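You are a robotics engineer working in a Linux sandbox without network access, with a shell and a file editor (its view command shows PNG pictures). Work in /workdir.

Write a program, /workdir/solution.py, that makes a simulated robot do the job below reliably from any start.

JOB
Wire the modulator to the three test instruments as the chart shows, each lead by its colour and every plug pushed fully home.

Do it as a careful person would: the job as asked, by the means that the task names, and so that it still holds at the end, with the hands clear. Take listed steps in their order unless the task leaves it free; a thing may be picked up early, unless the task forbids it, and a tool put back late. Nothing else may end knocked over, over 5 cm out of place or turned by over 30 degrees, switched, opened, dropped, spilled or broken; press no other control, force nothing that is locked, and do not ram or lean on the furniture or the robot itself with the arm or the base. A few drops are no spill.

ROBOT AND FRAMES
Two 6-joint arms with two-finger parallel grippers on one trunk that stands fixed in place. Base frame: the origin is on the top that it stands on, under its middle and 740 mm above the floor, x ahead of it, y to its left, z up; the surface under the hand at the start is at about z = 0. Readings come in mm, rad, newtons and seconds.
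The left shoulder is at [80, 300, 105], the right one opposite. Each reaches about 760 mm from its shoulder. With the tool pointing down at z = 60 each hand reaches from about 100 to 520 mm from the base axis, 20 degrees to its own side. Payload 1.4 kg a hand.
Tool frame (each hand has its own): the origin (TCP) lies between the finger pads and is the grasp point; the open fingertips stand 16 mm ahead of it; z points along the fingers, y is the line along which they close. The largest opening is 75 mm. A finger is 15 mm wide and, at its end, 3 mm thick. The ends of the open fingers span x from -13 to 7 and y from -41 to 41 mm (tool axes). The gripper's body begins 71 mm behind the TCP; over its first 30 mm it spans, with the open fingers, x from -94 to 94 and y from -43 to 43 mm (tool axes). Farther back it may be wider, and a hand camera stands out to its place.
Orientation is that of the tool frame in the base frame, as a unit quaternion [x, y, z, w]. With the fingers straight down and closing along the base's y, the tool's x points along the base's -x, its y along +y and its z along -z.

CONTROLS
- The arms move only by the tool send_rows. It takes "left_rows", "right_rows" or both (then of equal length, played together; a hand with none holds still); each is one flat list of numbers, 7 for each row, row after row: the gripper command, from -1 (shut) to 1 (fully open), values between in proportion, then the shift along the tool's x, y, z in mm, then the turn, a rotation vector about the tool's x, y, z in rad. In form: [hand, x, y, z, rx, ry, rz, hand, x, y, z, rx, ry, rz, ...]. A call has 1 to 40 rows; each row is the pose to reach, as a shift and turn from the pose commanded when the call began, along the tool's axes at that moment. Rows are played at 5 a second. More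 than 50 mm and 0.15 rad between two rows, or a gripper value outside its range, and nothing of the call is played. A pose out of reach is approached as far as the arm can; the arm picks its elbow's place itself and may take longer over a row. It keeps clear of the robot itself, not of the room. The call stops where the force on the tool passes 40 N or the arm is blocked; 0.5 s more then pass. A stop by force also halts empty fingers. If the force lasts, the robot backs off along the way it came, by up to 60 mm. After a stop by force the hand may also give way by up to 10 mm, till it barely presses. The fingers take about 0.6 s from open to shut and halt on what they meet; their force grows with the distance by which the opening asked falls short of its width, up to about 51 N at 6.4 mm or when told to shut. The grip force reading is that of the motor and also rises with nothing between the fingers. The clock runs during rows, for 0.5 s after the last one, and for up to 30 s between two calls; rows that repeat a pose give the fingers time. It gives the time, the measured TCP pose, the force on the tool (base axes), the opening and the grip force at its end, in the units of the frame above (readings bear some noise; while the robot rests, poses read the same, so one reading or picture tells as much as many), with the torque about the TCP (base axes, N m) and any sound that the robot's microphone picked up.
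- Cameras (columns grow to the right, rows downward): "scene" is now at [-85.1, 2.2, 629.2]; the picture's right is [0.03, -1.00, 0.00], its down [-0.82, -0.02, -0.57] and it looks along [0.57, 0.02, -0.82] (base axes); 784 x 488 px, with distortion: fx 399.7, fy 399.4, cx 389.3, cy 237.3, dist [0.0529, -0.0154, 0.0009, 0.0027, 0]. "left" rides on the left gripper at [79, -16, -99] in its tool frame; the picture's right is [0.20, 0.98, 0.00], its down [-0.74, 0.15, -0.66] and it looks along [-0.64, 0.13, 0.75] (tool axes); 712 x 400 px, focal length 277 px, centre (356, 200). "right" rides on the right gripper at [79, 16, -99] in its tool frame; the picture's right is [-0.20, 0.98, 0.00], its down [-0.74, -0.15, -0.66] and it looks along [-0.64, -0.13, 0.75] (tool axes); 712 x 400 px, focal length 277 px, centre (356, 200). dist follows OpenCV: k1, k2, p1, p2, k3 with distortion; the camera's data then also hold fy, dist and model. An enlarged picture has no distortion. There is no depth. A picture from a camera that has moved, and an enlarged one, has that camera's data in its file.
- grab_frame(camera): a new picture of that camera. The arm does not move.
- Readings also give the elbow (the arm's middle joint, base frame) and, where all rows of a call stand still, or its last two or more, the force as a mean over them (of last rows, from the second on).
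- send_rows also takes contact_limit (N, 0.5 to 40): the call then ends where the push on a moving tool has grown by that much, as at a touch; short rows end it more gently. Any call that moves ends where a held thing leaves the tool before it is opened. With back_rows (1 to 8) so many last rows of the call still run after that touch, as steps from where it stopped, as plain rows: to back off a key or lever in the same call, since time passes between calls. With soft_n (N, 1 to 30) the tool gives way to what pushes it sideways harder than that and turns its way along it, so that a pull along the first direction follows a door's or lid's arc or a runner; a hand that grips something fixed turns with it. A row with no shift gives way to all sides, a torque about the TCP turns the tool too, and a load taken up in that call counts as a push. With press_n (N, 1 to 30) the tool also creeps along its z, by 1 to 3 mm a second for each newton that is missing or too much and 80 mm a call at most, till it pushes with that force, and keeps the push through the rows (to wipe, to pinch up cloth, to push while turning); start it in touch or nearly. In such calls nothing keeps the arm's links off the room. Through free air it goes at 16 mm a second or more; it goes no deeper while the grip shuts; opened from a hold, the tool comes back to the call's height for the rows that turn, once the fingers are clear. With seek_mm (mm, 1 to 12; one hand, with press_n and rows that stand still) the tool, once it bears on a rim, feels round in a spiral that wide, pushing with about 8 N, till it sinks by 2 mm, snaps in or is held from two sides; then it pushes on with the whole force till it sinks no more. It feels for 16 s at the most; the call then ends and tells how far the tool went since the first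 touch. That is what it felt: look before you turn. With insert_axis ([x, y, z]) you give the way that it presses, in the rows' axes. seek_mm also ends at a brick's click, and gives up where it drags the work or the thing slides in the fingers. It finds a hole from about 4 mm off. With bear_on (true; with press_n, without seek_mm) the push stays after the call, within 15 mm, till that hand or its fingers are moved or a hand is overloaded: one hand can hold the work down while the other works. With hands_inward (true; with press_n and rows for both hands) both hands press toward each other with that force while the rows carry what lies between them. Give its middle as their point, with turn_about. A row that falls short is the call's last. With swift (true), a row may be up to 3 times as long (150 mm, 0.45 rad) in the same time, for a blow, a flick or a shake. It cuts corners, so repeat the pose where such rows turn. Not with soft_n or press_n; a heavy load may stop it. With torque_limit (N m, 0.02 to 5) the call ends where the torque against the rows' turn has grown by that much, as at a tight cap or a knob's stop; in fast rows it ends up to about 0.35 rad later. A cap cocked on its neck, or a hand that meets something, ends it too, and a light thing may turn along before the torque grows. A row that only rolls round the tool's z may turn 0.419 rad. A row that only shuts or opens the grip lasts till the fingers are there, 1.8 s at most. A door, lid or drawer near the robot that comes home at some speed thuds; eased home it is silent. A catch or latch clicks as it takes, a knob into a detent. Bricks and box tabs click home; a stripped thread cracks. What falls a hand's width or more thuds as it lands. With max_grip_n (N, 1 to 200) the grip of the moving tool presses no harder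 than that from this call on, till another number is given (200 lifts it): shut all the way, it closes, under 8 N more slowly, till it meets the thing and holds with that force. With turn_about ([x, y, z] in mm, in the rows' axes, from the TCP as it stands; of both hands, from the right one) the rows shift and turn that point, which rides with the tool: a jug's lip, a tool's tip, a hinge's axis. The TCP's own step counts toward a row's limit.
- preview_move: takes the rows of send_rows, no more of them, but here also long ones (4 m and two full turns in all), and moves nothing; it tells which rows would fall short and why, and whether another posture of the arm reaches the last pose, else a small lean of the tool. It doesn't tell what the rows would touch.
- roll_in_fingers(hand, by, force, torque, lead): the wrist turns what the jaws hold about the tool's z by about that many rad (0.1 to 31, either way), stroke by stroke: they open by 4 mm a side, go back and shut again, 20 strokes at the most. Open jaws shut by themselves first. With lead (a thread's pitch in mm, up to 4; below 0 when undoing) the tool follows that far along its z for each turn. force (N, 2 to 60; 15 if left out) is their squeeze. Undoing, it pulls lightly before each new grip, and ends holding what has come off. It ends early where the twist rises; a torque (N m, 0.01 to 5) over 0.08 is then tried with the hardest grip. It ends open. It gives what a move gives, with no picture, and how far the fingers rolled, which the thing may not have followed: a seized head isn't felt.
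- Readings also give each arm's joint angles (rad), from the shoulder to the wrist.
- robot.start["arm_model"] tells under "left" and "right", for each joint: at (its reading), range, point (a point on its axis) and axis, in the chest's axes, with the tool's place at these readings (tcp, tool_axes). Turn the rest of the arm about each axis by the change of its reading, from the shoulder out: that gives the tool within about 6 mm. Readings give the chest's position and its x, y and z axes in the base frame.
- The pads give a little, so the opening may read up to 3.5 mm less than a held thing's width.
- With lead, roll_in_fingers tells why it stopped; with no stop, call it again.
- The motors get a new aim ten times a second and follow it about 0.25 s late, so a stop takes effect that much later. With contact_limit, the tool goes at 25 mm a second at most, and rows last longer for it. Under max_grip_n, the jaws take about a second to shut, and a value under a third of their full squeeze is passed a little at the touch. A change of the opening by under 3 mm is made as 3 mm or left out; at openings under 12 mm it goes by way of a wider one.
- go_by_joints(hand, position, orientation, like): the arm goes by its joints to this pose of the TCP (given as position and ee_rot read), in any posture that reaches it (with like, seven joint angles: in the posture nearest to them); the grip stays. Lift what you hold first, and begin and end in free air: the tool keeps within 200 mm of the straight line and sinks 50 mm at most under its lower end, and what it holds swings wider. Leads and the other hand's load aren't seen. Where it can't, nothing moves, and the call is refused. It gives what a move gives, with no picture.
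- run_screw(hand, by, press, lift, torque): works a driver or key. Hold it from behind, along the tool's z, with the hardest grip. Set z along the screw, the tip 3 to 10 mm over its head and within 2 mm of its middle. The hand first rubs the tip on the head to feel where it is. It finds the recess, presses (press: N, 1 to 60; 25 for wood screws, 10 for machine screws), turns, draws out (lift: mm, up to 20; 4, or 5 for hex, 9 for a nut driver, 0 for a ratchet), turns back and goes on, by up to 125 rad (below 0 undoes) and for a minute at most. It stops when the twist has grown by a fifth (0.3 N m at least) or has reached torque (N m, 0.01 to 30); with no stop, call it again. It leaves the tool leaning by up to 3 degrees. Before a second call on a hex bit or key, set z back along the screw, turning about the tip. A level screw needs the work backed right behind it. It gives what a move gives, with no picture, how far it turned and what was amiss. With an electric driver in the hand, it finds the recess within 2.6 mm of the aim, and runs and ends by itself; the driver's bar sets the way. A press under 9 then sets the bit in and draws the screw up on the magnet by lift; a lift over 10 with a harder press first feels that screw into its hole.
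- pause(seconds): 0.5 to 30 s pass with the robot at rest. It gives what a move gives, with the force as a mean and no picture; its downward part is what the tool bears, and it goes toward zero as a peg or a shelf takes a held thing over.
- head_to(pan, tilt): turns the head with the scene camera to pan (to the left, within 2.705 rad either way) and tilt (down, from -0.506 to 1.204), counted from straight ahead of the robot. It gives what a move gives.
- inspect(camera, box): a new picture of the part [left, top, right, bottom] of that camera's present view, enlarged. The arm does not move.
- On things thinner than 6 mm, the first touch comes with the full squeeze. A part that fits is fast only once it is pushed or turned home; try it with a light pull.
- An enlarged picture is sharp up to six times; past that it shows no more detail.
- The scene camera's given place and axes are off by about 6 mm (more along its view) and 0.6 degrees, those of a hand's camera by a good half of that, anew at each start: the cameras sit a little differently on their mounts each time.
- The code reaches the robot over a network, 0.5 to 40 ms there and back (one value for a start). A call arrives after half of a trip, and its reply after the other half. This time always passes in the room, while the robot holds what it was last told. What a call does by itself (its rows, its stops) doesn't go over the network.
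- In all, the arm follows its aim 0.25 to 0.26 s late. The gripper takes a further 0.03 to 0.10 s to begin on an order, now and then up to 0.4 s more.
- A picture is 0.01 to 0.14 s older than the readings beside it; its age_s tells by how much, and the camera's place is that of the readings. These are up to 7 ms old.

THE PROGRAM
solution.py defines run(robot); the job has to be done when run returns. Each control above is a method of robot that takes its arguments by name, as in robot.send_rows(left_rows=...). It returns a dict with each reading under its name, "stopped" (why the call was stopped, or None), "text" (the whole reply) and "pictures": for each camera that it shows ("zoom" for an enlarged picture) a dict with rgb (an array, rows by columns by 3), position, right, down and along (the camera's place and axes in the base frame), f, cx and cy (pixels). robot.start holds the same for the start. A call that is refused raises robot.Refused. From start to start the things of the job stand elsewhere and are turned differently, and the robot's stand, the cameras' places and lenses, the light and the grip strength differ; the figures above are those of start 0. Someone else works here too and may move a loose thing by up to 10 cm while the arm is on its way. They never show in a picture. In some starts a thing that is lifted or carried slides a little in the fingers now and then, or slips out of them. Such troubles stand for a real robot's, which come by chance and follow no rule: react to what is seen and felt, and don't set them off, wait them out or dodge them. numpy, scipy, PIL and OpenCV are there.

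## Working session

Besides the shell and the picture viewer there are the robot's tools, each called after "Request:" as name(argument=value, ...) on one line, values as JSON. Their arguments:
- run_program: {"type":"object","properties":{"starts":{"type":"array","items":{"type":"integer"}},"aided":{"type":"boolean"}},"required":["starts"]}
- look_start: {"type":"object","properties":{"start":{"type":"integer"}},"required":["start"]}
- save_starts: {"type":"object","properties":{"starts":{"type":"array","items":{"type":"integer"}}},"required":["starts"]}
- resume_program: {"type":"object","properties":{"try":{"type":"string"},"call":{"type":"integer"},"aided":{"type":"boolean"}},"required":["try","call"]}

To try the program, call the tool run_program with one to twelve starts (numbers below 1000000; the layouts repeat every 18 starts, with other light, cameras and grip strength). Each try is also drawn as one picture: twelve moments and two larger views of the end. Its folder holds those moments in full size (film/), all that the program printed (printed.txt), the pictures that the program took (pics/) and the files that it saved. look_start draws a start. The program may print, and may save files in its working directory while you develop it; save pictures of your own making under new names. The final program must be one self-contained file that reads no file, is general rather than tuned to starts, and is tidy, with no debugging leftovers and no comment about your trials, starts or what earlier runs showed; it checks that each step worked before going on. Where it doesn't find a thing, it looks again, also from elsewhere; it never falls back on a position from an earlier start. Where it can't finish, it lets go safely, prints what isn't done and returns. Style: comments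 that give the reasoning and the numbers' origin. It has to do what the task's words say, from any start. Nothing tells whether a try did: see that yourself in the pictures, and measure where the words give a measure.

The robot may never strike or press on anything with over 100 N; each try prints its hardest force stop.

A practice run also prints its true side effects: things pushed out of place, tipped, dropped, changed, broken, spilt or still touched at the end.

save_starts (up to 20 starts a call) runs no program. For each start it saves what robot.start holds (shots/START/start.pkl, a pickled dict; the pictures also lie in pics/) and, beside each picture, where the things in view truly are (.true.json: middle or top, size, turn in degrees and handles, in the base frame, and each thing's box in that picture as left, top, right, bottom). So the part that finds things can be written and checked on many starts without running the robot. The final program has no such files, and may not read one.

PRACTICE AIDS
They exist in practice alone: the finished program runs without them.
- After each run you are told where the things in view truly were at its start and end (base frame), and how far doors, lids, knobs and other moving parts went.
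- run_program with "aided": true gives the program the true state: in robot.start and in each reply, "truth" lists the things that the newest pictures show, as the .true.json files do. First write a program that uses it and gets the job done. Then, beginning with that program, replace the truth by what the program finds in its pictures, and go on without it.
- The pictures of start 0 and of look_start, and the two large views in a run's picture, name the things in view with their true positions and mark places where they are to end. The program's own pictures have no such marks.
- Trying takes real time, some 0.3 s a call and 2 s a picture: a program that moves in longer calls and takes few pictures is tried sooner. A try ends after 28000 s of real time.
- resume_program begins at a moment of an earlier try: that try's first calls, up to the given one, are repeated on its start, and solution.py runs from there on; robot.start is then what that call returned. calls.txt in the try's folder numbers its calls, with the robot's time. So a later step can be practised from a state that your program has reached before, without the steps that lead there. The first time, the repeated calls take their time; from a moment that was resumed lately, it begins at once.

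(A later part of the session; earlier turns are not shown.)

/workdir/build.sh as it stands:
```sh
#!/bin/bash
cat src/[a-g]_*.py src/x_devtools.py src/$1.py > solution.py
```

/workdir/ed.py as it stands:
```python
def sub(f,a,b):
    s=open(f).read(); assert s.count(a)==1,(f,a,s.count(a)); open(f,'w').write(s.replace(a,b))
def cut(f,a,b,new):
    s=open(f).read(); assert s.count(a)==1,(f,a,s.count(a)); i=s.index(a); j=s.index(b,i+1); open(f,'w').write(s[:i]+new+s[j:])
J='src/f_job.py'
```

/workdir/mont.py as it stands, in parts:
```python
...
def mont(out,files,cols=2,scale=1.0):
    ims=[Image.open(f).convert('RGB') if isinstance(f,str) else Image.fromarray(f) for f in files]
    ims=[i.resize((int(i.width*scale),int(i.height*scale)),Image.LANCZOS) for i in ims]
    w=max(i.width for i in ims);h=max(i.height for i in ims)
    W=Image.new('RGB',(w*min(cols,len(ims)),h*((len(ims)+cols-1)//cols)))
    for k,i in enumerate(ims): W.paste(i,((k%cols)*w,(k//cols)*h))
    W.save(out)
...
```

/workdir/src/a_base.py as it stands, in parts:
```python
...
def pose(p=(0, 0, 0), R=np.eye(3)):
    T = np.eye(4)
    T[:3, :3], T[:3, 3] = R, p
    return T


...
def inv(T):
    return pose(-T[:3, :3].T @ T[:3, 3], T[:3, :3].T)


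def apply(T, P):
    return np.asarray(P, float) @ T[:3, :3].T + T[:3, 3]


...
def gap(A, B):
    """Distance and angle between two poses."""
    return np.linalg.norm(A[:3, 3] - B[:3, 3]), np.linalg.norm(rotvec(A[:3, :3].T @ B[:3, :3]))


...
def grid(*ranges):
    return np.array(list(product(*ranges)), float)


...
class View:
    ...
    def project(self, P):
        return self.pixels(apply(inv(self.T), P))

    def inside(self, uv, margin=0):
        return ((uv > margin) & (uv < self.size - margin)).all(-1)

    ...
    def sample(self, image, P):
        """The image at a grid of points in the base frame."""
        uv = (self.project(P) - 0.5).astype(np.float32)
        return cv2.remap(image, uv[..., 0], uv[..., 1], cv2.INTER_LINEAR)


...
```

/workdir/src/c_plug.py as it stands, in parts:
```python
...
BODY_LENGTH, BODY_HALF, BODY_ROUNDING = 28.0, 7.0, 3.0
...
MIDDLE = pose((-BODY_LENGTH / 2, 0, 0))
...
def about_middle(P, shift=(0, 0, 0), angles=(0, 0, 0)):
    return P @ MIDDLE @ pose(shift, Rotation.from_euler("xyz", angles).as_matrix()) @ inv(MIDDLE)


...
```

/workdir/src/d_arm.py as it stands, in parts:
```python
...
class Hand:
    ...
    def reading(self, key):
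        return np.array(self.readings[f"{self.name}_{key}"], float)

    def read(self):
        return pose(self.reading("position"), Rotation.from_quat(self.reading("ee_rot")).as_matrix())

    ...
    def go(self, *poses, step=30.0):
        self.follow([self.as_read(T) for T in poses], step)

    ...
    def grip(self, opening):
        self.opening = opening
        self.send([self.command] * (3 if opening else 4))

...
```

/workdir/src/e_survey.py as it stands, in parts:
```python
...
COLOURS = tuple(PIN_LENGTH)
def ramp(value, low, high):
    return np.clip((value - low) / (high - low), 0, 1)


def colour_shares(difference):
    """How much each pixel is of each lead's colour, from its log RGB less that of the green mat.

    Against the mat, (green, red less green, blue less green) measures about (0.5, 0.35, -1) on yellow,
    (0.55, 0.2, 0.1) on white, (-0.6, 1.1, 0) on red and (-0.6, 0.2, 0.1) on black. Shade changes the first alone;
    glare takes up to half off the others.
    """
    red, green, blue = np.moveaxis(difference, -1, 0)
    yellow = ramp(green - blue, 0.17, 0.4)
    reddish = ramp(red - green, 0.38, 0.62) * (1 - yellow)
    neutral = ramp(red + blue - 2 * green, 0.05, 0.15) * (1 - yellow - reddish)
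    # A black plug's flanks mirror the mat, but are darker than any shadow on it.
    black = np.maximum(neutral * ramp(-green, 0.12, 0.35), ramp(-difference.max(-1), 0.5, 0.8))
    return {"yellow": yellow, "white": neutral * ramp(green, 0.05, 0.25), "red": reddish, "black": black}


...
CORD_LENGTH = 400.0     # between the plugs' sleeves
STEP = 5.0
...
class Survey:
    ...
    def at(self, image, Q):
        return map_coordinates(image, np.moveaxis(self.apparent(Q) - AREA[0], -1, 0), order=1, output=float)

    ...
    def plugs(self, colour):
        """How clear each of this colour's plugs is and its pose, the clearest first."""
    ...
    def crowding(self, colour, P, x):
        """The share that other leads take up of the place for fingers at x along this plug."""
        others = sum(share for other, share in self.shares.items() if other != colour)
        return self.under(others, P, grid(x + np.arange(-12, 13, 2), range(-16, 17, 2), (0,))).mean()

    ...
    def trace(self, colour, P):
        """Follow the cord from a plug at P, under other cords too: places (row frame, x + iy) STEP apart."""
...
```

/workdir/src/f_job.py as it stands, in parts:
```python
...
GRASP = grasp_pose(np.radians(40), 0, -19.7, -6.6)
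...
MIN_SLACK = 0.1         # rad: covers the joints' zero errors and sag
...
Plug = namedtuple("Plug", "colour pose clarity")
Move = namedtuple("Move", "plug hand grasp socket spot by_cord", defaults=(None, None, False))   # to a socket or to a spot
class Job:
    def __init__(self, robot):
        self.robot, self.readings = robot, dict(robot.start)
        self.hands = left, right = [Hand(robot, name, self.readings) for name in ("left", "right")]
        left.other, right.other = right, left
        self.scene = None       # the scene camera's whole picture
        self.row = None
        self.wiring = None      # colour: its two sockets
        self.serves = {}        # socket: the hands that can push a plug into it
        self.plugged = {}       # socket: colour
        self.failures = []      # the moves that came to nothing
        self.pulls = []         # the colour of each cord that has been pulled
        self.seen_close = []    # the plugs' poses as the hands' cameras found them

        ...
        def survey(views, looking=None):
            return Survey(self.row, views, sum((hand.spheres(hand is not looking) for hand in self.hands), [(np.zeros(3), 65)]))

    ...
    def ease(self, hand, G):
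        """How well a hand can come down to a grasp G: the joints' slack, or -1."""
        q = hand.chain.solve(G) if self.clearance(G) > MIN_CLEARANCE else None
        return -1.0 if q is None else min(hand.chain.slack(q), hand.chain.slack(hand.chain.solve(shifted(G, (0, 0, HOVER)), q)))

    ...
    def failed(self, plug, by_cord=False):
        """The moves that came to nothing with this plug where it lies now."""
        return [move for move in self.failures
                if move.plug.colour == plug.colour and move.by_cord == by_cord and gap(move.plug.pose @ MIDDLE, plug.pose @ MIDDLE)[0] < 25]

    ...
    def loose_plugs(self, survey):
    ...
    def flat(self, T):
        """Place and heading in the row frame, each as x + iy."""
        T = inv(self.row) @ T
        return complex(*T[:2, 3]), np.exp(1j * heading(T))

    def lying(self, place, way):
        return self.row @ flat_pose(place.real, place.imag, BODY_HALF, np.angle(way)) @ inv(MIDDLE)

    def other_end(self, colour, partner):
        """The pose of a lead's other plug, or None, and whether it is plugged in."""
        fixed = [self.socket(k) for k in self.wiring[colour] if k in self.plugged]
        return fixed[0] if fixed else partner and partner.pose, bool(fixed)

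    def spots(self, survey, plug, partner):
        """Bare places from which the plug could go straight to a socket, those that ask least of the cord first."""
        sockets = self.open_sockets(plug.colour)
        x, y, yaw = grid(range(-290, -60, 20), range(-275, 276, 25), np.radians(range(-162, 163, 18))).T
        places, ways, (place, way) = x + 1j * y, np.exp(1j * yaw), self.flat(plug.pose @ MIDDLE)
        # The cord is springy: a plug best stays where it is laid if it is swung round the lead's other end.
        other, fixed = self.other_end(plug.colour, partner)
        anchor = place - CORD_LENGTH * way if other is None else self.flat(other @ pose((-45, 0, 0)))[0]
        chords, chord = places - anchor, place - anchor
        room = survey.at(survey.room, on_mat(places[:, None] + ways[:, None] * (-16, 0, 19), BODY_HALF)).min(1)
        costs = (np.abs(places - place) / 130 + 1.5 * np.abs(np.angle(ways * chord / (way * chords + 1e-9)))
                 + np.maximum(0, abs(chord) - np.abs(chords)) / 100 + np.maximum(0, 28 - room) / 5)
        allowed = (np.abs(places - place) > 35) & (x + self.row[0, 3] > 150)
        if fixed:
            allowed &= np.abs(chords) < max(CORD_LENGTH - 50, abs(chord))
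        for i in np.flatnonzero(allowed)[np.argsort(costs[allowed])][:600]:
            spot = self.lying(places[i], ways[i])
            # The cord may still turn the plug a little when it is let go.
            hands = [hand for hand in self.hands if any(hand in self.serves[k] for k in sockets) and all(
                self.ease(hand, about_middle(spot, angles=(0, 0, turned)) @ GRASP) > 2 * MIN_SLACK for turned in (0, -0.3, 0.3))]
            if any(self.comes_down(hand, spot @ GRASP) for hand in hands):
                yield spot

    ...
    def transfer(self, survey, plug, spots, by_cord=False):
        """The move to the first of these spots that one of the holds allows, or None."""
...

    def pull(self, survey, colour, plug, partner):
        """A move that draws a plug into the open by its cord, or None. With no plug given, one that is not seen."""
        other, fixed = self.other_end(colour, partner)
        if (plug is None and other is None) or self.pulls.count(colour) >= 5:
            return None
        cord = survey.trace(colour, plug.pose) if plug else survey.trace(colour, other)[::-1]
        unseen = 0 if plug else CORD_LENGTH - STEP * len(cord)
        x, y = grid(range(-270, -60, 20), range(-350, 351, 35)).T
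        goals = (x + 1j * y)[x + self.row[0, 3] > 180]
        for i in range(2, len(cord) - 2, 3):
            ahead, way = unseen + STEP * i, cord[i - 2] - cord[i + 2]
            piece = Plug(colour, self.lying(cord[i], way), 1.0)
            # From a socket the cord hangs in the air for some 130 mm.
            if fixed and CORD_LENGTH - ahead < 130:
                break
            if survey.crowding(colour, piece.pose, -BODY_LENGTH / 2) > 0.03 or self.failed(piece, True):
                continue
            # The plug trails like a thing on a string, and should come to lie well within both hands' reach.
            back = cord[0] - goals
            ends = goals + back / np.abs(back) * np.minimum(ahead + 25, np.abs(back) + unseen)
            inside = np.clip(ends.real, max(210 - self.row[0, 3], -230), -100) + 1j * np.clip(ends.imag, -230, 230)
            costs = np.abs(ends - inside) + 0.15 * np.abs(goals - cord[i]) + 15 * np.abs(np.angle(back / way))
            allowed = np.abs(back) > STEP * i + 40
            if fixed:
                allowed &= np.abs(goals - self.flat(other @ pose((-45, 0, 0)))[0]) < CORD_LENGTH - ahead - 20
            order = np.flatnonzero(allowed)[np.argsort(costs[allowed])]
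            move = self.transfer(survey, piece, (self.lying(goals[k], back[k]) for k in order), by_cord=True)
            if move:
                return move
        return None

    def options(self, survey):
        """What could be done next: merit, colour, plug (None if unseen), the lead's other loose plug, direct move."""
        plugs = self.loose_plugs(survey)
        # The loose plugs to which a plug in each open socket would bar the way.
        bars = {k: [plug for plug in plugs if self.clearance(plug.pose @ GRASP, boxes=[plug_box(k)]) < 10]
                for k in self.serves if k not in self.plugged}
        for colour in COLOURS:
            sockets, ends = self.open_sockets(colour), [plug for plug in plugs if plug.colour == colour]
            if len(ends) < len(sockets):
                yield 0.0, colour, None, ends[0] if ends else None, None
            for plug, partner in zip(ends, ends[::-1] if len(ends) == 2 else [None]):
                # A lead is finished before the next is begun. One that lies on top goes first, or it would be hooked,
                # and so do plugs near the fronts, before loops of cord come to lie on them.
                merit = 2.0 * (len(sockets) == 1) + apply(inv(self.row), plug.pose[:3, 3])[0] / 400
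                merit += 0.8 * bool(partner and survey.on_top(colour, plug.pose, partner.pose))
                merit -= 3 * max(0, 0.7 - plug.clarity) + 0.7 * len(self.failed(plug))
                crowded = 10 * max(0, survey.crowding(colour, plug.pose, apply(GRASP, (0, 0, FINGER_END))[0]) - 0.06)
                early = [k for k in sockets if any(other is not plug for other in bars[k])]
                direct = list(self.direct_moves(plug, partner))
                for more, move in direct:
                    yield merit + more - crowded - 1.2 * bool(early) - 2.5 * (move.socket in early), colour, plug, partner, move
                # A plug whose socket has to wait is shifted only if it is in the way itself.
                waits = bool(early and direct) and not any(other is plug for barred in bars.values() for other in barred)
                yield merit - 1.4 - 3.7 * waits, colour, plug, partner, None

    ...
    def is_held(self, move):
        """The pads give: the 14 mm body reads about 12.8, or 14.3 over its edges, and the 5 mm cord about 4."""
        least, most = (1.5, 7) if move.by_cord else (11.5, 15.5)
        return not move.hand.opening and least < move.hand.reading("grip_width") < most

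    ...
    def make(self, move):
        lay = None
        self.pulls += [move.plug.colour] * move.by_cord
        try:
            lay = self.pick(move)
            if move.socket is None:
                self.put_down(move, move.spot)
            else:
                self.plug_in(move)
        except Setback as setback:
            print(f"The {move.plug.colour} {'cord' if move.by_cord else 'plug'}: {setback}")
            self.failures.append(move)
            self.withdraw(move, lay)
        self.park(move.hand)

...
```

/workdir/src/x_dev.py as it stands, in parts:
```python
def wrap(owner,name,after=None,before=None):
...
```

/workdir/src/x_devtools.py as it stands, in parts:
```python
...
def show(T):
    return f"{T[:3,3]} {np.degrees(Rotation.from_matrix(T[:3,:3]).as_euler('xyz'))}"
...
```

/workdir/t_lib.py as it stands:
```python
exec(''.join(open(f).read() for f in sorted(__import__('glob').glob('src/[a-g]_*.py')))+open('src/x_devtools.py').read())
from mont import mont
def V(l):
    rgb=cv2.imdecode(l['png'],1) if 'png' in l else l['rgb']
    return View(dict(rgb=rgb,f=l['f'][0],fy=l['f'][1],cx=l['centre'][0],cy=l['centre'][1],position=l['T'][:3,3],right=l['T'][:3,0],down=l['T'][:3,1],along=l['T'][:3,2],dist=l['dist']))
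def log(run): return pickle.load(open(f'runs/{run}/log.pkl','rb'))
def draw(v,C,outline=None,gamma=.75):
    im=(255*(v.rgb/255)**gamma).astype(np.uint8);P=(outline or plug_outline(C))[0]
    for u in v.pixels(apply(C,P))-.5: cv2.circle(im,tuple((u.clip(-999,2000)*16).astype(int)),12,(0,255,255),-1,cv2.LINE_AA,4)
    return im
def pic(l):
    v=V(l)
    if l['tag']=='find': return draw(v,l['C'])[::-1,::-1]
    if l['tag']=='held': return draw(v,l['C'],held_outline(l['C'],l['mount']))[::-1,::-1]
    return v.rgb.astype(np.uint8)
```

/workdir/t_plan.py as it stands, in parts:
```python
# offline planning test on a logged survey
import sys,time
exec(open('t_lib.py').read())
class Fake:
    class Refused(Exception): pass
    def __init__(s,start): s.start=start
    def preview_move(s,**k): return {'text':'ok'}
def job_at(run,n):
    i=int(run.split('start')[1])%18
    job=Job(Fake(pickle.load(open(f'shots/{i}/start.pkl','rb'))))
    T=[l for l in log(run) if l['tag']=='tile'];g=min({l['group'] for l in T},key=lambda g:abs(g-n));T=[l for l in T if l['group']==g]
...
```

View /workdir/pics/m.png

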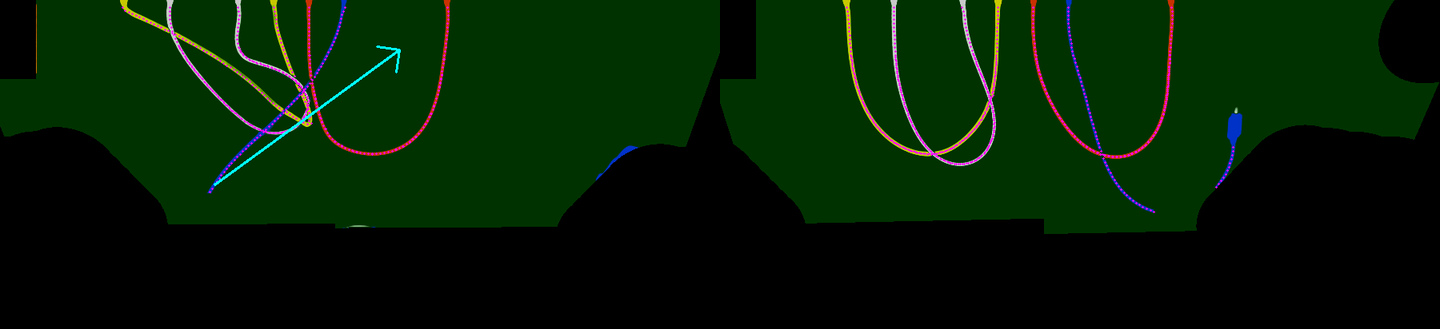

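```bash
cd /workdir; sed -n '405,440p' runs/022_start12/replies.txt | cut -c1-420
```

```text
#405 send_rows {'right_rows': (3, [-1.0, -11.56, 2.48, 4.44, 0.0, -0.04, 0.02])} :: t: 385.4 | right_position: [322.9, -75.6, 56.3] | right_ee_rot: [0.009, 0.91, 0.0, 0.414] | right_contact_force: [-22.0, -3.9, 2.7] | right_moment: [-0.01, -0.1, -0.09] | right_grip_width: 12.7 | right_grasp_force: 52.6 | right_joint angles: [0.934, -0.035, 0.0, 2.292, 0.291, 2.225, 0.747] | heard: snap
#406 send_rows {'right_rows': (7, [-1.0, 40.48, -9.93, -14.15, -0.02, 0.17, -0.1])} :: t: 387.3 | right_position: [319.2, -73.1, 54.7] | right_ee_rot: [0.008, 0.911, 0.009, 0.412] | right_contact_force: [0.2, 2.1, 3.4] | right_moment: [-0.05, 0.0, 0.01] | right_grip_width: 12.7 | right_grasp_force: 53.3 | right_joint angles: [0.941, -0.042, 0.0, 2.306, 0.281, 2.215, 0.752]
#407 send_rows {'right_rows': (3, [-0.31, 0.0, 0.0, 0.0, 0.0, 0.0, 0.0])} :: t: 388.8 | right_position: [319.1, -72.9, 54.8] | right_ee_rot: [0.007, 0.911, 0.009, 0.412] | right_contact_force: [-0.7, 0.5, -0.7] | right_mean force: [0.05, 0.2, 0.44] | right_moment: [0.0, 0.01, 0.01] | right_grip_width: 25.7 | right_grasp_force: 0.3 | right_joint angles: [0.941, -0.042, 0.0, 2.304, 0.281, 2.215, 0.752]
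#408 send_rows {'right_rows': (6, [-0.31, 0.0, 0.0, -45.0, 0.0, 0.0, 0.0])} :: t: 390.5 | right_position: [285.5, -73.4, 83.3] | right_ee_rot: [0.007, 0.912, 0.008, 0.409] | right_contact_force: [0.6, -1.5, -2.2] | right_moment: [0.03, 0.04, 0.07] | right_grip_width: 25.7 | right_grasp_force: 0.0 | right_joint angles: [1.044, -0.147, 0.0, 2.26, 0.503, 2.265, 0.864]
#409 send_rows {'right_rows': (12, [-0.31, -110.29, -280.86, -141.4, 0.19, 0.26, 0.16])} :: t: 393.5 | right_position: [251.9, -358.5, 252.9] | right_ee_rot: [0.124, 0.949, -0.045, 0.285] | right_contact_force: [1.4, -0.3, 0.0] | right_moment: [-0.02, -0.02, -0.02] | right_grip_width: 25.7 | right_grasp_force: 0.0 | right_joint angles: [-0.293, -0.494, 0.0, 1.716, 1.335, 1.567, -0.031]
#410 inspect {'camera': 'scene', 'box': [424, 231, 701, 404]} :: 2.85 times; it has an f, cx and cy of its own
#411 inspect {'camera': 'scene', 'box': [188, 232, 442, 390]} :: 3.11 times; it has an f, cx and cy of its own
#412 preview_move {'right_rows': (19, [-0.31, 204.51, 59.54, 142.59, -0.12, -0.15, -0.11])} :: right hand would fall short: row 14, 15, 16, 17, 18, 19 (row 14: the arm would meet the robot's body; short by 49.0 mm and 0.0 rad; no clear posture reaches the last pose from here; it does with the tool turned by [-0.244, 0.401, -0.244] rad about the base axes)
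#413 preview_move {'right_rows': (19, [-0.31, 192.14, 60.26, 149.86, -0.07, 0.29, -0.15])} :: right hand would fall short: row 14, 15, 16, 17, 18, 19 (row 14: the arm would meet the robot's body; short by 19.0 mm and 0.0 rad; no clear posture reaches the last pose from here; it does with the tool turned by [-0.244, 0.017, -0.07] rad about the base axes)
#414 preview_move {'right_rows': (19, [-0.31, 190.09, 60.64, 154.65, -0.05, 0.54, -0.16])} :: right hand would fall short: row 15, 16, 17, 18, 19 (row 15: the arm would meet the robot's body; short by 44.0 mm and 0.0 rad; no clear posture reaches the last pose from here; it does with the tool turned by [-0.262, 0.017, -0.017] rad about the base axes)
#415 preview_move {'right_rows': (19, [-0.31, 186.9, 61.02, 150.86, -0.07, 0.29, -0.15])} :: right hand would fall short: row 14, 15, 16, 17, 18, 19 (row 14: the arm would meet the robot's body; short by 13.0 mm and 0.0 rad; no clear posture reaches the last pose from here; it does with the tool turned by [-0.244, 0.017, -0.07] rad about the base axes)
#416 preview_move {'right_rows': (19, [-0.31, 184.87, 61.42, 155.62, -0.05, 0.54, -0.16])} :: right hand would fall short: row 15, 16, 17, 18, 19 (row 15: the arm would meet the robot's body; short by 38.0 mm and 0.0 rad; no clear posture reaches the last pose from here; it does with the tool turned by [-0.262, 0.017, -0.017] rad about the base axes)
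#417 preview_move {'right_rows': (19, [-0.31, 195.25, 59.4, 145.46, -0.07, 0.29, -0.15])} :: right hand would fall short: row 14, 15, 16, 17, 18, 19 (row 14: the arm would meet the robot's body; short by 18.0 mm and 0.0 rad; no clear posture reaches the last pose from here; it does with the tool turned by [-0.157, 0.192, -0.052] rad about the base axes)
#418 preview_move {'right_rows': (19, [-0.31, 193.18, 59.78, 150.26, -0.05, 0.54, -0.16])} :: right hand would fall short: row 15, 16, 17, 18, 19 (row 15: the arm would meet the robot's body; short by 48.0 mm and 0.0 rad; no clear posture reaches the last pose from here; it does with the tool turned by [-0.262, 0.017, -0.017] rad about the base axes)
#419 preview_move {'right_rows': (19, [-0.31, 196.6, 60.05, 144.54, -0.11, -0.05, -0.12])} :: right hand would fall short: row 14, 15, 16, 17, 18, 19 (row 14: the arm would meet the robot's body; short by 46.0 mm and 0.0 rad; no clear posture reaches the last pose from here; it does with the tool turned by [-0.262, 0.401, -0.227] rad about the base axes)
#420 preview_move {'right_rows': (19, [-0.31, 191.3, 60.72, 145.56, -0.1, -0.06, -0.12])} :: right hand would fall short: row 14, 15, 16, 17, 18, 19 (row 14: the arm would meet the robot's body; short by 46.0 mm and 0.0 rad; no clear posture reaches the last pose from here; it does with the tool turned by [-0.262, 0.401, -0.227] rad about the base axes)
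#421 preview_move {'right_rows': (19, [-0.31, 199.77, 59.29, 140.14, -0.11, -0.05, -0.12])} :: right hand would fall short: row 14, 15, 16, 17, 18, 19 (row 14: the arm would meet the robot's body; short by 40.0 mm and 0.0 rad; no clear posture reaches the last pose from here; it does with the tool turned by [-0.262, 0.401, -0.227] rad about the base axes)
#422 preview_move {'right_rows': (19, [-0.31, 222.93, 55.21, 134.81, -0.03, 0.39, -0.05])} :: right hand would fall short: row 15, 16, 17, 18, 19 (row 15: the arm would meet the robot's body; short by 51.0 mm and 0.0 rad; no clear posture reaches the last pose from here; it does with the tool turned by [-0.244, 0.052, -0.052] rad about the base axes)
#423 preview_move {'right_rows': (19, [-0.31, 227.41, 56.8, 128.81, -0.05, 0.05, -0.04])} :: right hand would fall short: row 14, 15, 16, 17, 18, 19 (row 14: the arm would meet the robot's body; short by 29.0 mm and 0.0 rad; no clear posture reaches the last pose from here; it does with the tool turned by [-0.244, 0.436, -0.192] rad about the base axes)
#424 preview_move {'right_rows': (19, [-0.31, 235.6, 56.44, 126.6, 0.03, 0.4, 0.11])} :: right hand would fall short: row 13, 14, 15, 16, 17, 18, 19 (row 13: the arm would meet the robot's body; short by 5.0 mm and 0.017 rad; no clear posture reaches the last pose from here; it does with the tool turned by [0.087, 0.244, 0.0] rad about the base axes)
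#425 preview_move {'right_rows': (19, [-0.31, 240.79, 60.68, 120.68, 0.02, 0.05, 0.12])} :: right hand would fall short: row 11, 12, 13, 14, 15, 16, 17, 18, 19 (row 11: the arm would meet the robot's body; short by 9.0 mm and 0.017 rad; no clear posture reaches the last pose from here)
#426 preview_move {'right_rows': (19, [-0.31, 247.92, 60.37, 118.54, 0.09, 0.39, 0.29])} :: right hand would fall short: row 12, 13, 14, 15, 16, 17, 18, 19 (row 12: the arm would meet the robot's body; short by 11.0 mm and 0.035 rad; no clear posture reaches the last pose from here; it does with the tool turned by [-0.105, 0.506, -0.07] rad about the base axes)
#427 preview_move {'left_rows': (14, [-0.31, 116.75, -291.18, 15.55, 0.6, 0.31, 2.1])} :: left hand would fall short: row 14 (row 14: joint 4 at its end (1 is at the shoulder); short by 14.0 mm and 0.105 rad; no clear posture reaches the last pose from here; it does with the tool turned by [0.122, -0.227, 0.0] rad about the base axes)
#428 preview_move {'right_rows': (14, [-0.31, 116.24, 316.23, 12.39, -0.67, 0.29, -2.09])} :: every row is in reach
#429 send_rows {'right_rows': (20, [-0.31, 116.24, 316.23, 12.39, -0.67, 0.29, -2.09])} :: t: 400.6 | right_position: [243.9, -31.4, 172.7] | right_ee_rot: [0.816, -0.577, -0.01, -0.014] | right_contact_force: [-0.8, -3.1, -2.5] | right_moment: [-0.01, -0.01, -0.04] | right_grip_width: 25.7 | right_grasp_force: 0.1 | right_joint angles: [1.063, 0.309, 0.0, 1.272, 1.531, 1.555, -0.846]
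#430 grab_frame {'camera': 'right'} :: taken
#431 send_rows {'right_rows': (20, [-0.31, 307.81, 104.61, -89.32, 0.67, -0.29, 2.09])} :: t: 405.6 | right_position: [250.0, -357.5, 253.9] | right_ee_rot: [0.118, 0.951, -0.045, 0.281] | right_contact_force: [0.5, -0.4, 2.1] | right_moment: [-0.01, 0.04, 0.04] | right_grip_width: 25.7 | right_grasp_force: 0.1 | right_joint angles: [-0.288, -0.492, 0.0, 1.707, 1.347, 1.567, -0.04]
#432 preview_move {'right_rows': (19, [-0.31, 450.24, 362.16, -27.86, 1.21, 0.11, 2.76])} :: right hand would fall short: row 13, 14, 15, 16, 17, 18, 19 (row 13: the arm would meet the robot's body; short by 59.0 mm and 4.765 rad; no clear posture reaches the last pose from here; it does with the tool turned by [-0.244, 0.035, 0.07] rad about the base axes)
#433 preview_move {'left_rows': (19, [-0.31, 413.3, -174.35, 16.28, 0.11, 0.55, 0.4])} :: left hand would fall short: row 14, 15, 16, 17, 18, 19 (row 14: the arm would meet the robot's body; short by 36.0 mm and 0.0 rad; no clear posture reaches the last pose from here; it does with the tool turned by [-0.262, 0.035, 0.0] rad about the base axes)
#434 preview_move {'right_rows': (19, [-0.31, 454.76, 361.28, -29.57, 0.87, 0.13, 2.9])} :: right hand would fall short: row 13, 14, 15, 16, 17, 18, 19 (row 13: the arm would meet the robot's body; short by 62.0 mm and 4.904 rad; no clear posture reaches the last pose from here; it does with the tool turned by [-0.157, 0.209, 0.0] rad about the base axes)
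#435 preview_move {'right_rows': (19, [-0.31, 445.7, 362.97, -23.69, 1.66, 0.07, 2.51])} :: right hand would fall short: row 13, 15, 16, 18 (row 13: the arm would meet the robot's body; short by 54.0 mm and 4.59 rad; another posture of the arm reaches the last pose)
#436 preview_move {'right_rows': (19, [-0.31, 444.92, 362.8, -26.74, 1.21, 0.11, 2.76])} :: right hand would fall short: row 13, 15, 16, 17, 18, 19 (row 13: the arm would meet the robot's body; short by 57.0 mm and 4.712 rad; another posture of the arm reaches the last pose)
#437 preview_move {'left_rows': (19, [-0.31, 408.39, -176.45, 17.01, 0.11, 0.55, 0.4])} :: left hand would fall short: row 14, 15, 16, 17, 18, 19 (row 14: the arm would meet the robot's body; short by 15.0 mm and 0.0 rad; no clear posture reaches the last pose from here; it does with the tool turned by [-0.262, 0.035, 0.0] rad about the base axes)
#438 preview_move {'right_rows': (19, [-0.31, 449.44, 361.94, -28.47, 0.87, 0.13, 2.9])} :: right hand would fall short: row 13, 14, 15, 16, 17, 18, 19 (row 13: the arm would meet the robot's body; short by 61.0 mm and 4.869 rad; no clear posture reaches the last pose from here; it does with the tool turned by [-0.157, 0.209, 0.0] rad about the base axes)
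#439 preview_move {'right_rows': (19, [-0.31, 440.38, 363.58, -22.54, 1.66, 0.07, 2.51])} :: right hand would fall short: row 13, 15, 16, 18 (row 13: the arm would meet the robot's body; short by 53.0 mm and 4.538 rad; another posture of the arm reaches the last pose)
#440 preview_move {'right_rows': (19, [-0.31, 453.33, 361.39, -32.3, 1.21, 0.11, 2.76])} :: right hand would fall short: row 13, 14, 15, 16, 17, 18, 19 (row 13: the arm would meet the robot's body; short by 60.0 mm and 4.817 rad; no clear posture reaches the last pose from here; it does with the tool turned by [-0.244, 0.035, 0.07] rad about the base axes)
```

```bash
cd /workdir; cat > t_y.py <<'E'
import sys
a=sys.argv[1:];sys.argv=sys.argv[:1]
exec(open('t_plan.py').read())
ims=[]
for s in a:
    run,n,x,y,col=s.split(':');x=float(x);y=float(y)
    job,sv=job_at(run,int(n))
    T=[l for l in log(run) if l['tag']=='tile'];g=min({l['group'] for l in T},key=lambda g:abs(g-int(n)));T=[l for l in T if l['group']==g]
    X,Y=np.meshgrid(np.arange(x+45,x-45,-.25),np.arange(y+45,y-45,-.25),indexing='ij');P=np.stack([X,Y,0*X+7],-1)
    rgb=np.zeros(P.shape,np.float32)
    for l in T:
        v=V(l);m=v.inside(v.project(P),2);rgb[m]=v.sample(v.rgb,P)[m]
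    Q=apply(inv(job.row),P)
    sh={c:sv.at(sv.shares[c],Q) for c in COLOURS}
    ims+=[rgb.astype(np.uint8),(np.dstack([sh['red']+sh['yellow']+sh['white'],sh['yellow']+sh['white'],sh['black']+sh['white']]).clip(0,1)*255).astype(np.uint8)]
    print(rgb[180,130:230:8].round().astype(int).tolist(),rgb[5,5],[round(c,2) for c,_ in sv.plugs(col)])
mont('pics/m.png',ims,4,1)
E
python3 t_y.py 022_start9:195:230:158:yellow 022_start9:330:216:134:yellow 022_start9:607:219:123:white 022_start9:92:165:304:white
```

```text
[[205, 170, 34], [248, 221, 75], [255, 246, 109], [255, 252, 136], [255, 255, 164], [255, 255, 179], [254, 255, 179], [255, 253, 133], [229, 196, 51], [255, 250, 117], [255, 248, 115], [255, 250, 116], [255, 239, 113]] [146.6 164.9 144.6] [np.float64(0.95), np.float64(0.36)]
[[255, 255, 166], [254, 255, 173], [255, 255, 173], [255, 255, 171], [255, 255, 168], [255, 255, 173], [255, 255, 186], [255, 255, 182], [255, 249, 118], [203, 165, 52], [63, 53, 20], [67, 73, 59], [125, 140, 121]] [160.8 187.2 163.1] [np.float64(0.22)]
[[255, 255, 255], [255, 255, 255], [255, 255, 254], [255, 255, 255], [254, 255, 254], [255, 255, 255], [254, 255, 254], [254, 254, 254], [255, 255, 255], [255, 255, 255], [255, 255, 255], [254, 255, 255], [254, 255, 254]] [142.3 166.3 144. ] [np.float64(0.78), np.float64(0.5)]
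[[255, 255, 255], [255, 255, 255], [255, 255, 255], [255, 255, 255], [254, 254, 254], [255, 255, 255], [255, 255, 255], [255, 255, 255], [255, 255, 255], [255, 255, 255], [254, 253, 245], [193, 186, 166], [130, 140, 121]] [172.1 198.  174.9] [np.float64(0.77), np.float64(0.74)]
```

View /workdir/pics/m.png

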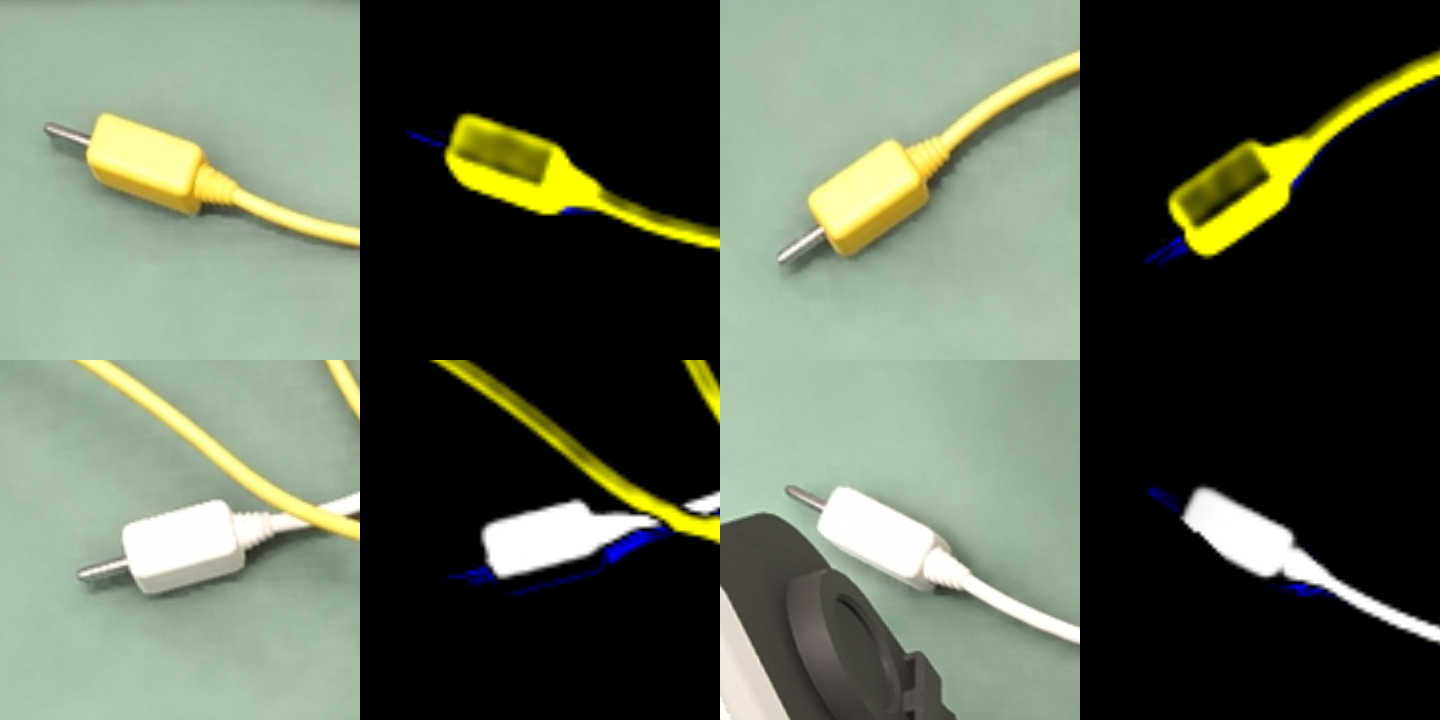

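```bash
cd /workdir; cat t_c2.py; ls shots; python3 - <<'E'
import glob,numpy as np
from PIL import Image
for d in sorted(glob.glob('shots/*'),key=lambda s:int(s.split('/')[1])):
    im=np.array(Image.open(d+'/pics/000_scene.png').convert('RGB')).astype(float)
    m=np.median(im[300:380,300:480].reshape(-1,3),0);l=np.log(m+10)
    print(d[6:],m.astype(int).tolist(),round(l[1]-l[2],2),round(l[1]-l[0],2),end=' | ')
E
```

```text
import sys
exec(open('t_lib.py').read())
np.set_printoptions(precision=2)
for run in sys.argv[1:]:
  for l in log(run):
    if l['tag']!='find' or l['share']<.6: continue
    v=V(l);inside=pixels_at(against_mat(v),v.pixels(apply(l['C'],grid(range(-26,-1,4),(-4,0,4),(-4,0,4)))))
    print(run,l['n'],l['name'],*[np.array([p.mean() for p in colour_shares(inside+lift).values()]) for lift in (0,.4,.6)],np.median(inside,0))
0
1
10
11
12
13
14
15
16
17
2
3
4
5
6
7
8
9
0 [102, 126, 105] 0.17 0.19 | 1 [122, 148, 124] 0.16 0.18 | 2 [101, 130, 116] 0.11 0.23 | 3 [107, 136, 121] 0.11 0.22 | 4 [123, 147, 126] 0.14 0.17 | 5 [112, 140, 122] 0.13 0.21 | 6 [110, 141, 133] 0.05 0.23 | 7 [101, 127, 110] 0.13 0.21 | 8 [112, 132, 113] 0.14 0.15 | 9 [126, 145, 126] 0.13 0.13 | 10 [117, 141, 121] 0.14 0.17 | 11 [115, 141, 123] 0.13 0.19 | 12 [104, 125, 107] 0.14 0.17 | 13 [90, 112, 96] 0.14 0.2 | 14 [129, 156, 137] 0.12 0.18 | 15 [113, 144, 125] 0.13 0.22 | 16 [134, 166, 143] 0.14 0.2 | 17 [137, 156, 130] 0.17 0.12 | 
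```

```bash
cd /workdir; python3 - <<'E'
from ed import *
S='src/e_survey.py'
sub(S,'''    glare takes up to half off the others.
''','''    glare takes up to half off the others, and an overexposed yellow keeps only 0.15 of its lack of blue.
''')
sub(S,"yellow = ramp(green - blue, 0.17, 0.4)","yellow = np.maximum(ramp(green - blue, 0.17, 0.4), ramp(green - blue, 0.04, 0.13) * ramp(red, 0.15, 0.3))")
sub(J,'''and the 5 mm cord about 4."""
        least, most = (1.5, 7)''','''and the 5 mm cord 1.5 to 3."""
        least, most = (0.8, 7)''')
cut(J,'    def pull(self, survey, colour, plug, partner):','    def options(self','''    def pull(self, survey, colour, plug, partner):
        """A move that draws a plug into the open by its cord, or None. With no plug given, one that is not seen."""
        other, fixed = self.other_end(colour, partner)
        if (plug is None and other is None) or sum(move.by_cord and move.plug.colour == colour for move in self.made) >= 6:
            return None
        cord = survey.trace(colour, plug.pose) if plug else survey.trace(colour, other)[::-1]
        unseen = 0 if plug else CORD_LENGTH - STEP * len(cord)
        x, y = grid(range(-270, -60, 20), range(-350, 351, 35)).T
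        goals = (x + 1j * y)[x + self.row[0, 3] > 180]
        for i in range(2, len(cord) - 2, 3):
            ahead, way = unseen + STEP * i, cord[i - 2] - cord[i + 2]
            piece = Plug(colour, self.lying(cord[i], way), 1.0)
            # From a socket the cord hangs in the air for some 130 mm.
            if fixed and CORD_LENGTH - ahead < 130:
                break
            if survey.crowding(colour, piece.pose, -BODY_LENGTH / 2) > 0.03 or self.failed(piece, True):
                continue
            # The plug trails like a thing on a string, and should come to lie well within both hands' reach.
            back = cord[0] - goals
            ends = goals + back / np.abs(back) * np.minimum(ahead + 25, np.abs(back) + unseen)
            inside = np.clip(ends.real, max(210 - self.row[0, 3], -230), -100) + 1j * np.clip(ends.imag, -230, 230)
            costs = np.abs(ends - inside) + 0.15 * np.abs(goals - cord[i]) + 15 * np.abs(np.angle(back / way))
            allowed = np.abs(back) > STEP * i + 40
            if fixed:
                allowed &= np.abs(goals - self.flat(other @ pose((-45, 0, 0)))[0]) < CORD_LENGTH - ahead - 20
            order = np.flatnonzero(allowed)[np.argsort(costs[allowed])]
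            move = self.transfer(survey, piece, (self.lying(goals[k], back[k]) for k in order), by_cord=True)
            if move:
                return move
        # The cord may run out of sight behind an arm; then it is followed from its other end.
        return plug and self.pull(survey, colour, None, partner)

''')
sub(J,"        self.pulls = []         # the colour of each cord that has been pulled\n","")
sub(J,"        self.failures = []      # the moves that came to nothing\n","        self.made = []          # all moves so far\n        self.failures = []      # the moves that came to nothing\n")
sub(J,"        self.pulls += [move.plug.colour] * move.by_cord\n","        self.made.append(move)\n")
sub(J,'''        for i in np.flatnonzero(allowed)[np.argsort(costs[allowed])][:600]:
            spot = self.lying(places[i], ways[i])
            # The cord may still turn the plug a little when it is let go.
            hands = [hand for hand in self.hands if any(hand in self.serves[k] for k in sockets) and all(
                self.ease(hand, about_middle(spot, angles=(0, 0, turned)) @ GRASP) > 2 * MIN_SLACK for turned in (0, -0.3, 0.3))]
''','''        # The cord may still turn the plug when it is let go; where it has done so before, more is allowed for.
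        again = any(move.spot is not None and gap(move.spot @ MIDDLE, plug.pose @ MIDDLE)[0] < 25 for move in self.made)
        turns = np.array([0, -0.3, 0.3]) * (2 if again else 1)
        for i in np.flatnonzero(allowed)[np.argsort(costs[allowed])][:1500]:
            spot = self.lying(places[i], ways[i])
            hands = [hand for hand in self.hands if any(hand in self.serves[k] for k in sockets) and all(
                self.ease(hand, about_middle(spot, angles=(0, 0, turned)) @ GRASP) > 2 * MIN_SLACK for turned in turns)]
''')
E
python3 t_y.py 022_start9:195:230:158:yellow 022_start9:330:216:134:yellow
cat > t_q.py <<'E'
import sys
sys.argv=sys.argv[:1]
exec(open('t_plan.py').read())
job,sv=job_at('022_start9',365)
plugs=job.loose_plugs(sv);p=[p for p in plugs if p.colour=='yellow'][0]
for made in ([],[Move(p,None,None,spot=p.pose)]):
    job.made=made;t=time.time()
    print([show(s@MIDDLE) for s in islice(job.spots(sv,p,None),3)],time.time()-t)
    m=job.transfer(sv,p,job.spots(sv,p,None));print(m and show(m.spot@MIDDLE),time.time()-t)
E
python3 t_q.py
```

```text
[[205, 170, 34], [248, 221, 75], [255, 246, 109], [255, 252, 136], [255, 255, 164], [255, 255, 179], [254, 255, 179], [255, 253, 133], [229, 196, 51], [255, 250, 117], [255, 248, 115], [255, 250, 116], [255, 239, 113]] [146.6 164.9 144.6] [np.float64(0.95), np.float64(0.92)]
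[[255, 255, 166], [254, 255, 173], [255, 255, 173], [255, 255, 171], [255, 255, 168], [255, 255, 173], [255, 255, 186], [255, 255, 182], [255, 249, 118], [203, 165, 52], [63, 53, 20], [67, 73, 59], [125, 140, 121]] [160.8 187.2 163.1] [np.float64(0.94), np.float64(0.34), np.float64(0.22)]
['[250.5 293.2   7. ] [ 0.   0.  53.8]', '[250.5 293.2   7. ] [ 0.   0.  35.8]', '[270.5 293.1   7. ] [ 0.   0.  53.8]'] 0.7200295925140381
[250.5 293.2   7. ] [ 0.   0.  53.8] 1.5775105953216553
['[270.5 293.1   7. ] [ 0.   0.  35.8]', '[189.2 -56.6   7. ] [   0.     0.  -108.2]', '[ 229.  -106.7    7. ] [  0.    0.  -90.2]'] 1.858461618423462
[270.5 293.1   7. ] [ 0.   0.  35.8] 3.7757568359375
```

```bash
cd /workdir; cp src/x_dev.py src/x_dev2.py; cat >> src/x_dev2.py <<'E'
def a_prep(r,s):
    h=s.hands[0];h.grip(0.0);print('EMPTY',h.reading('grip_width'));h.grip(30.0)
wrap(Job,'prepare',a_prep)
E
./build.sh x_dev2; python3 -c "import solution"
```

```text
(no output)
```

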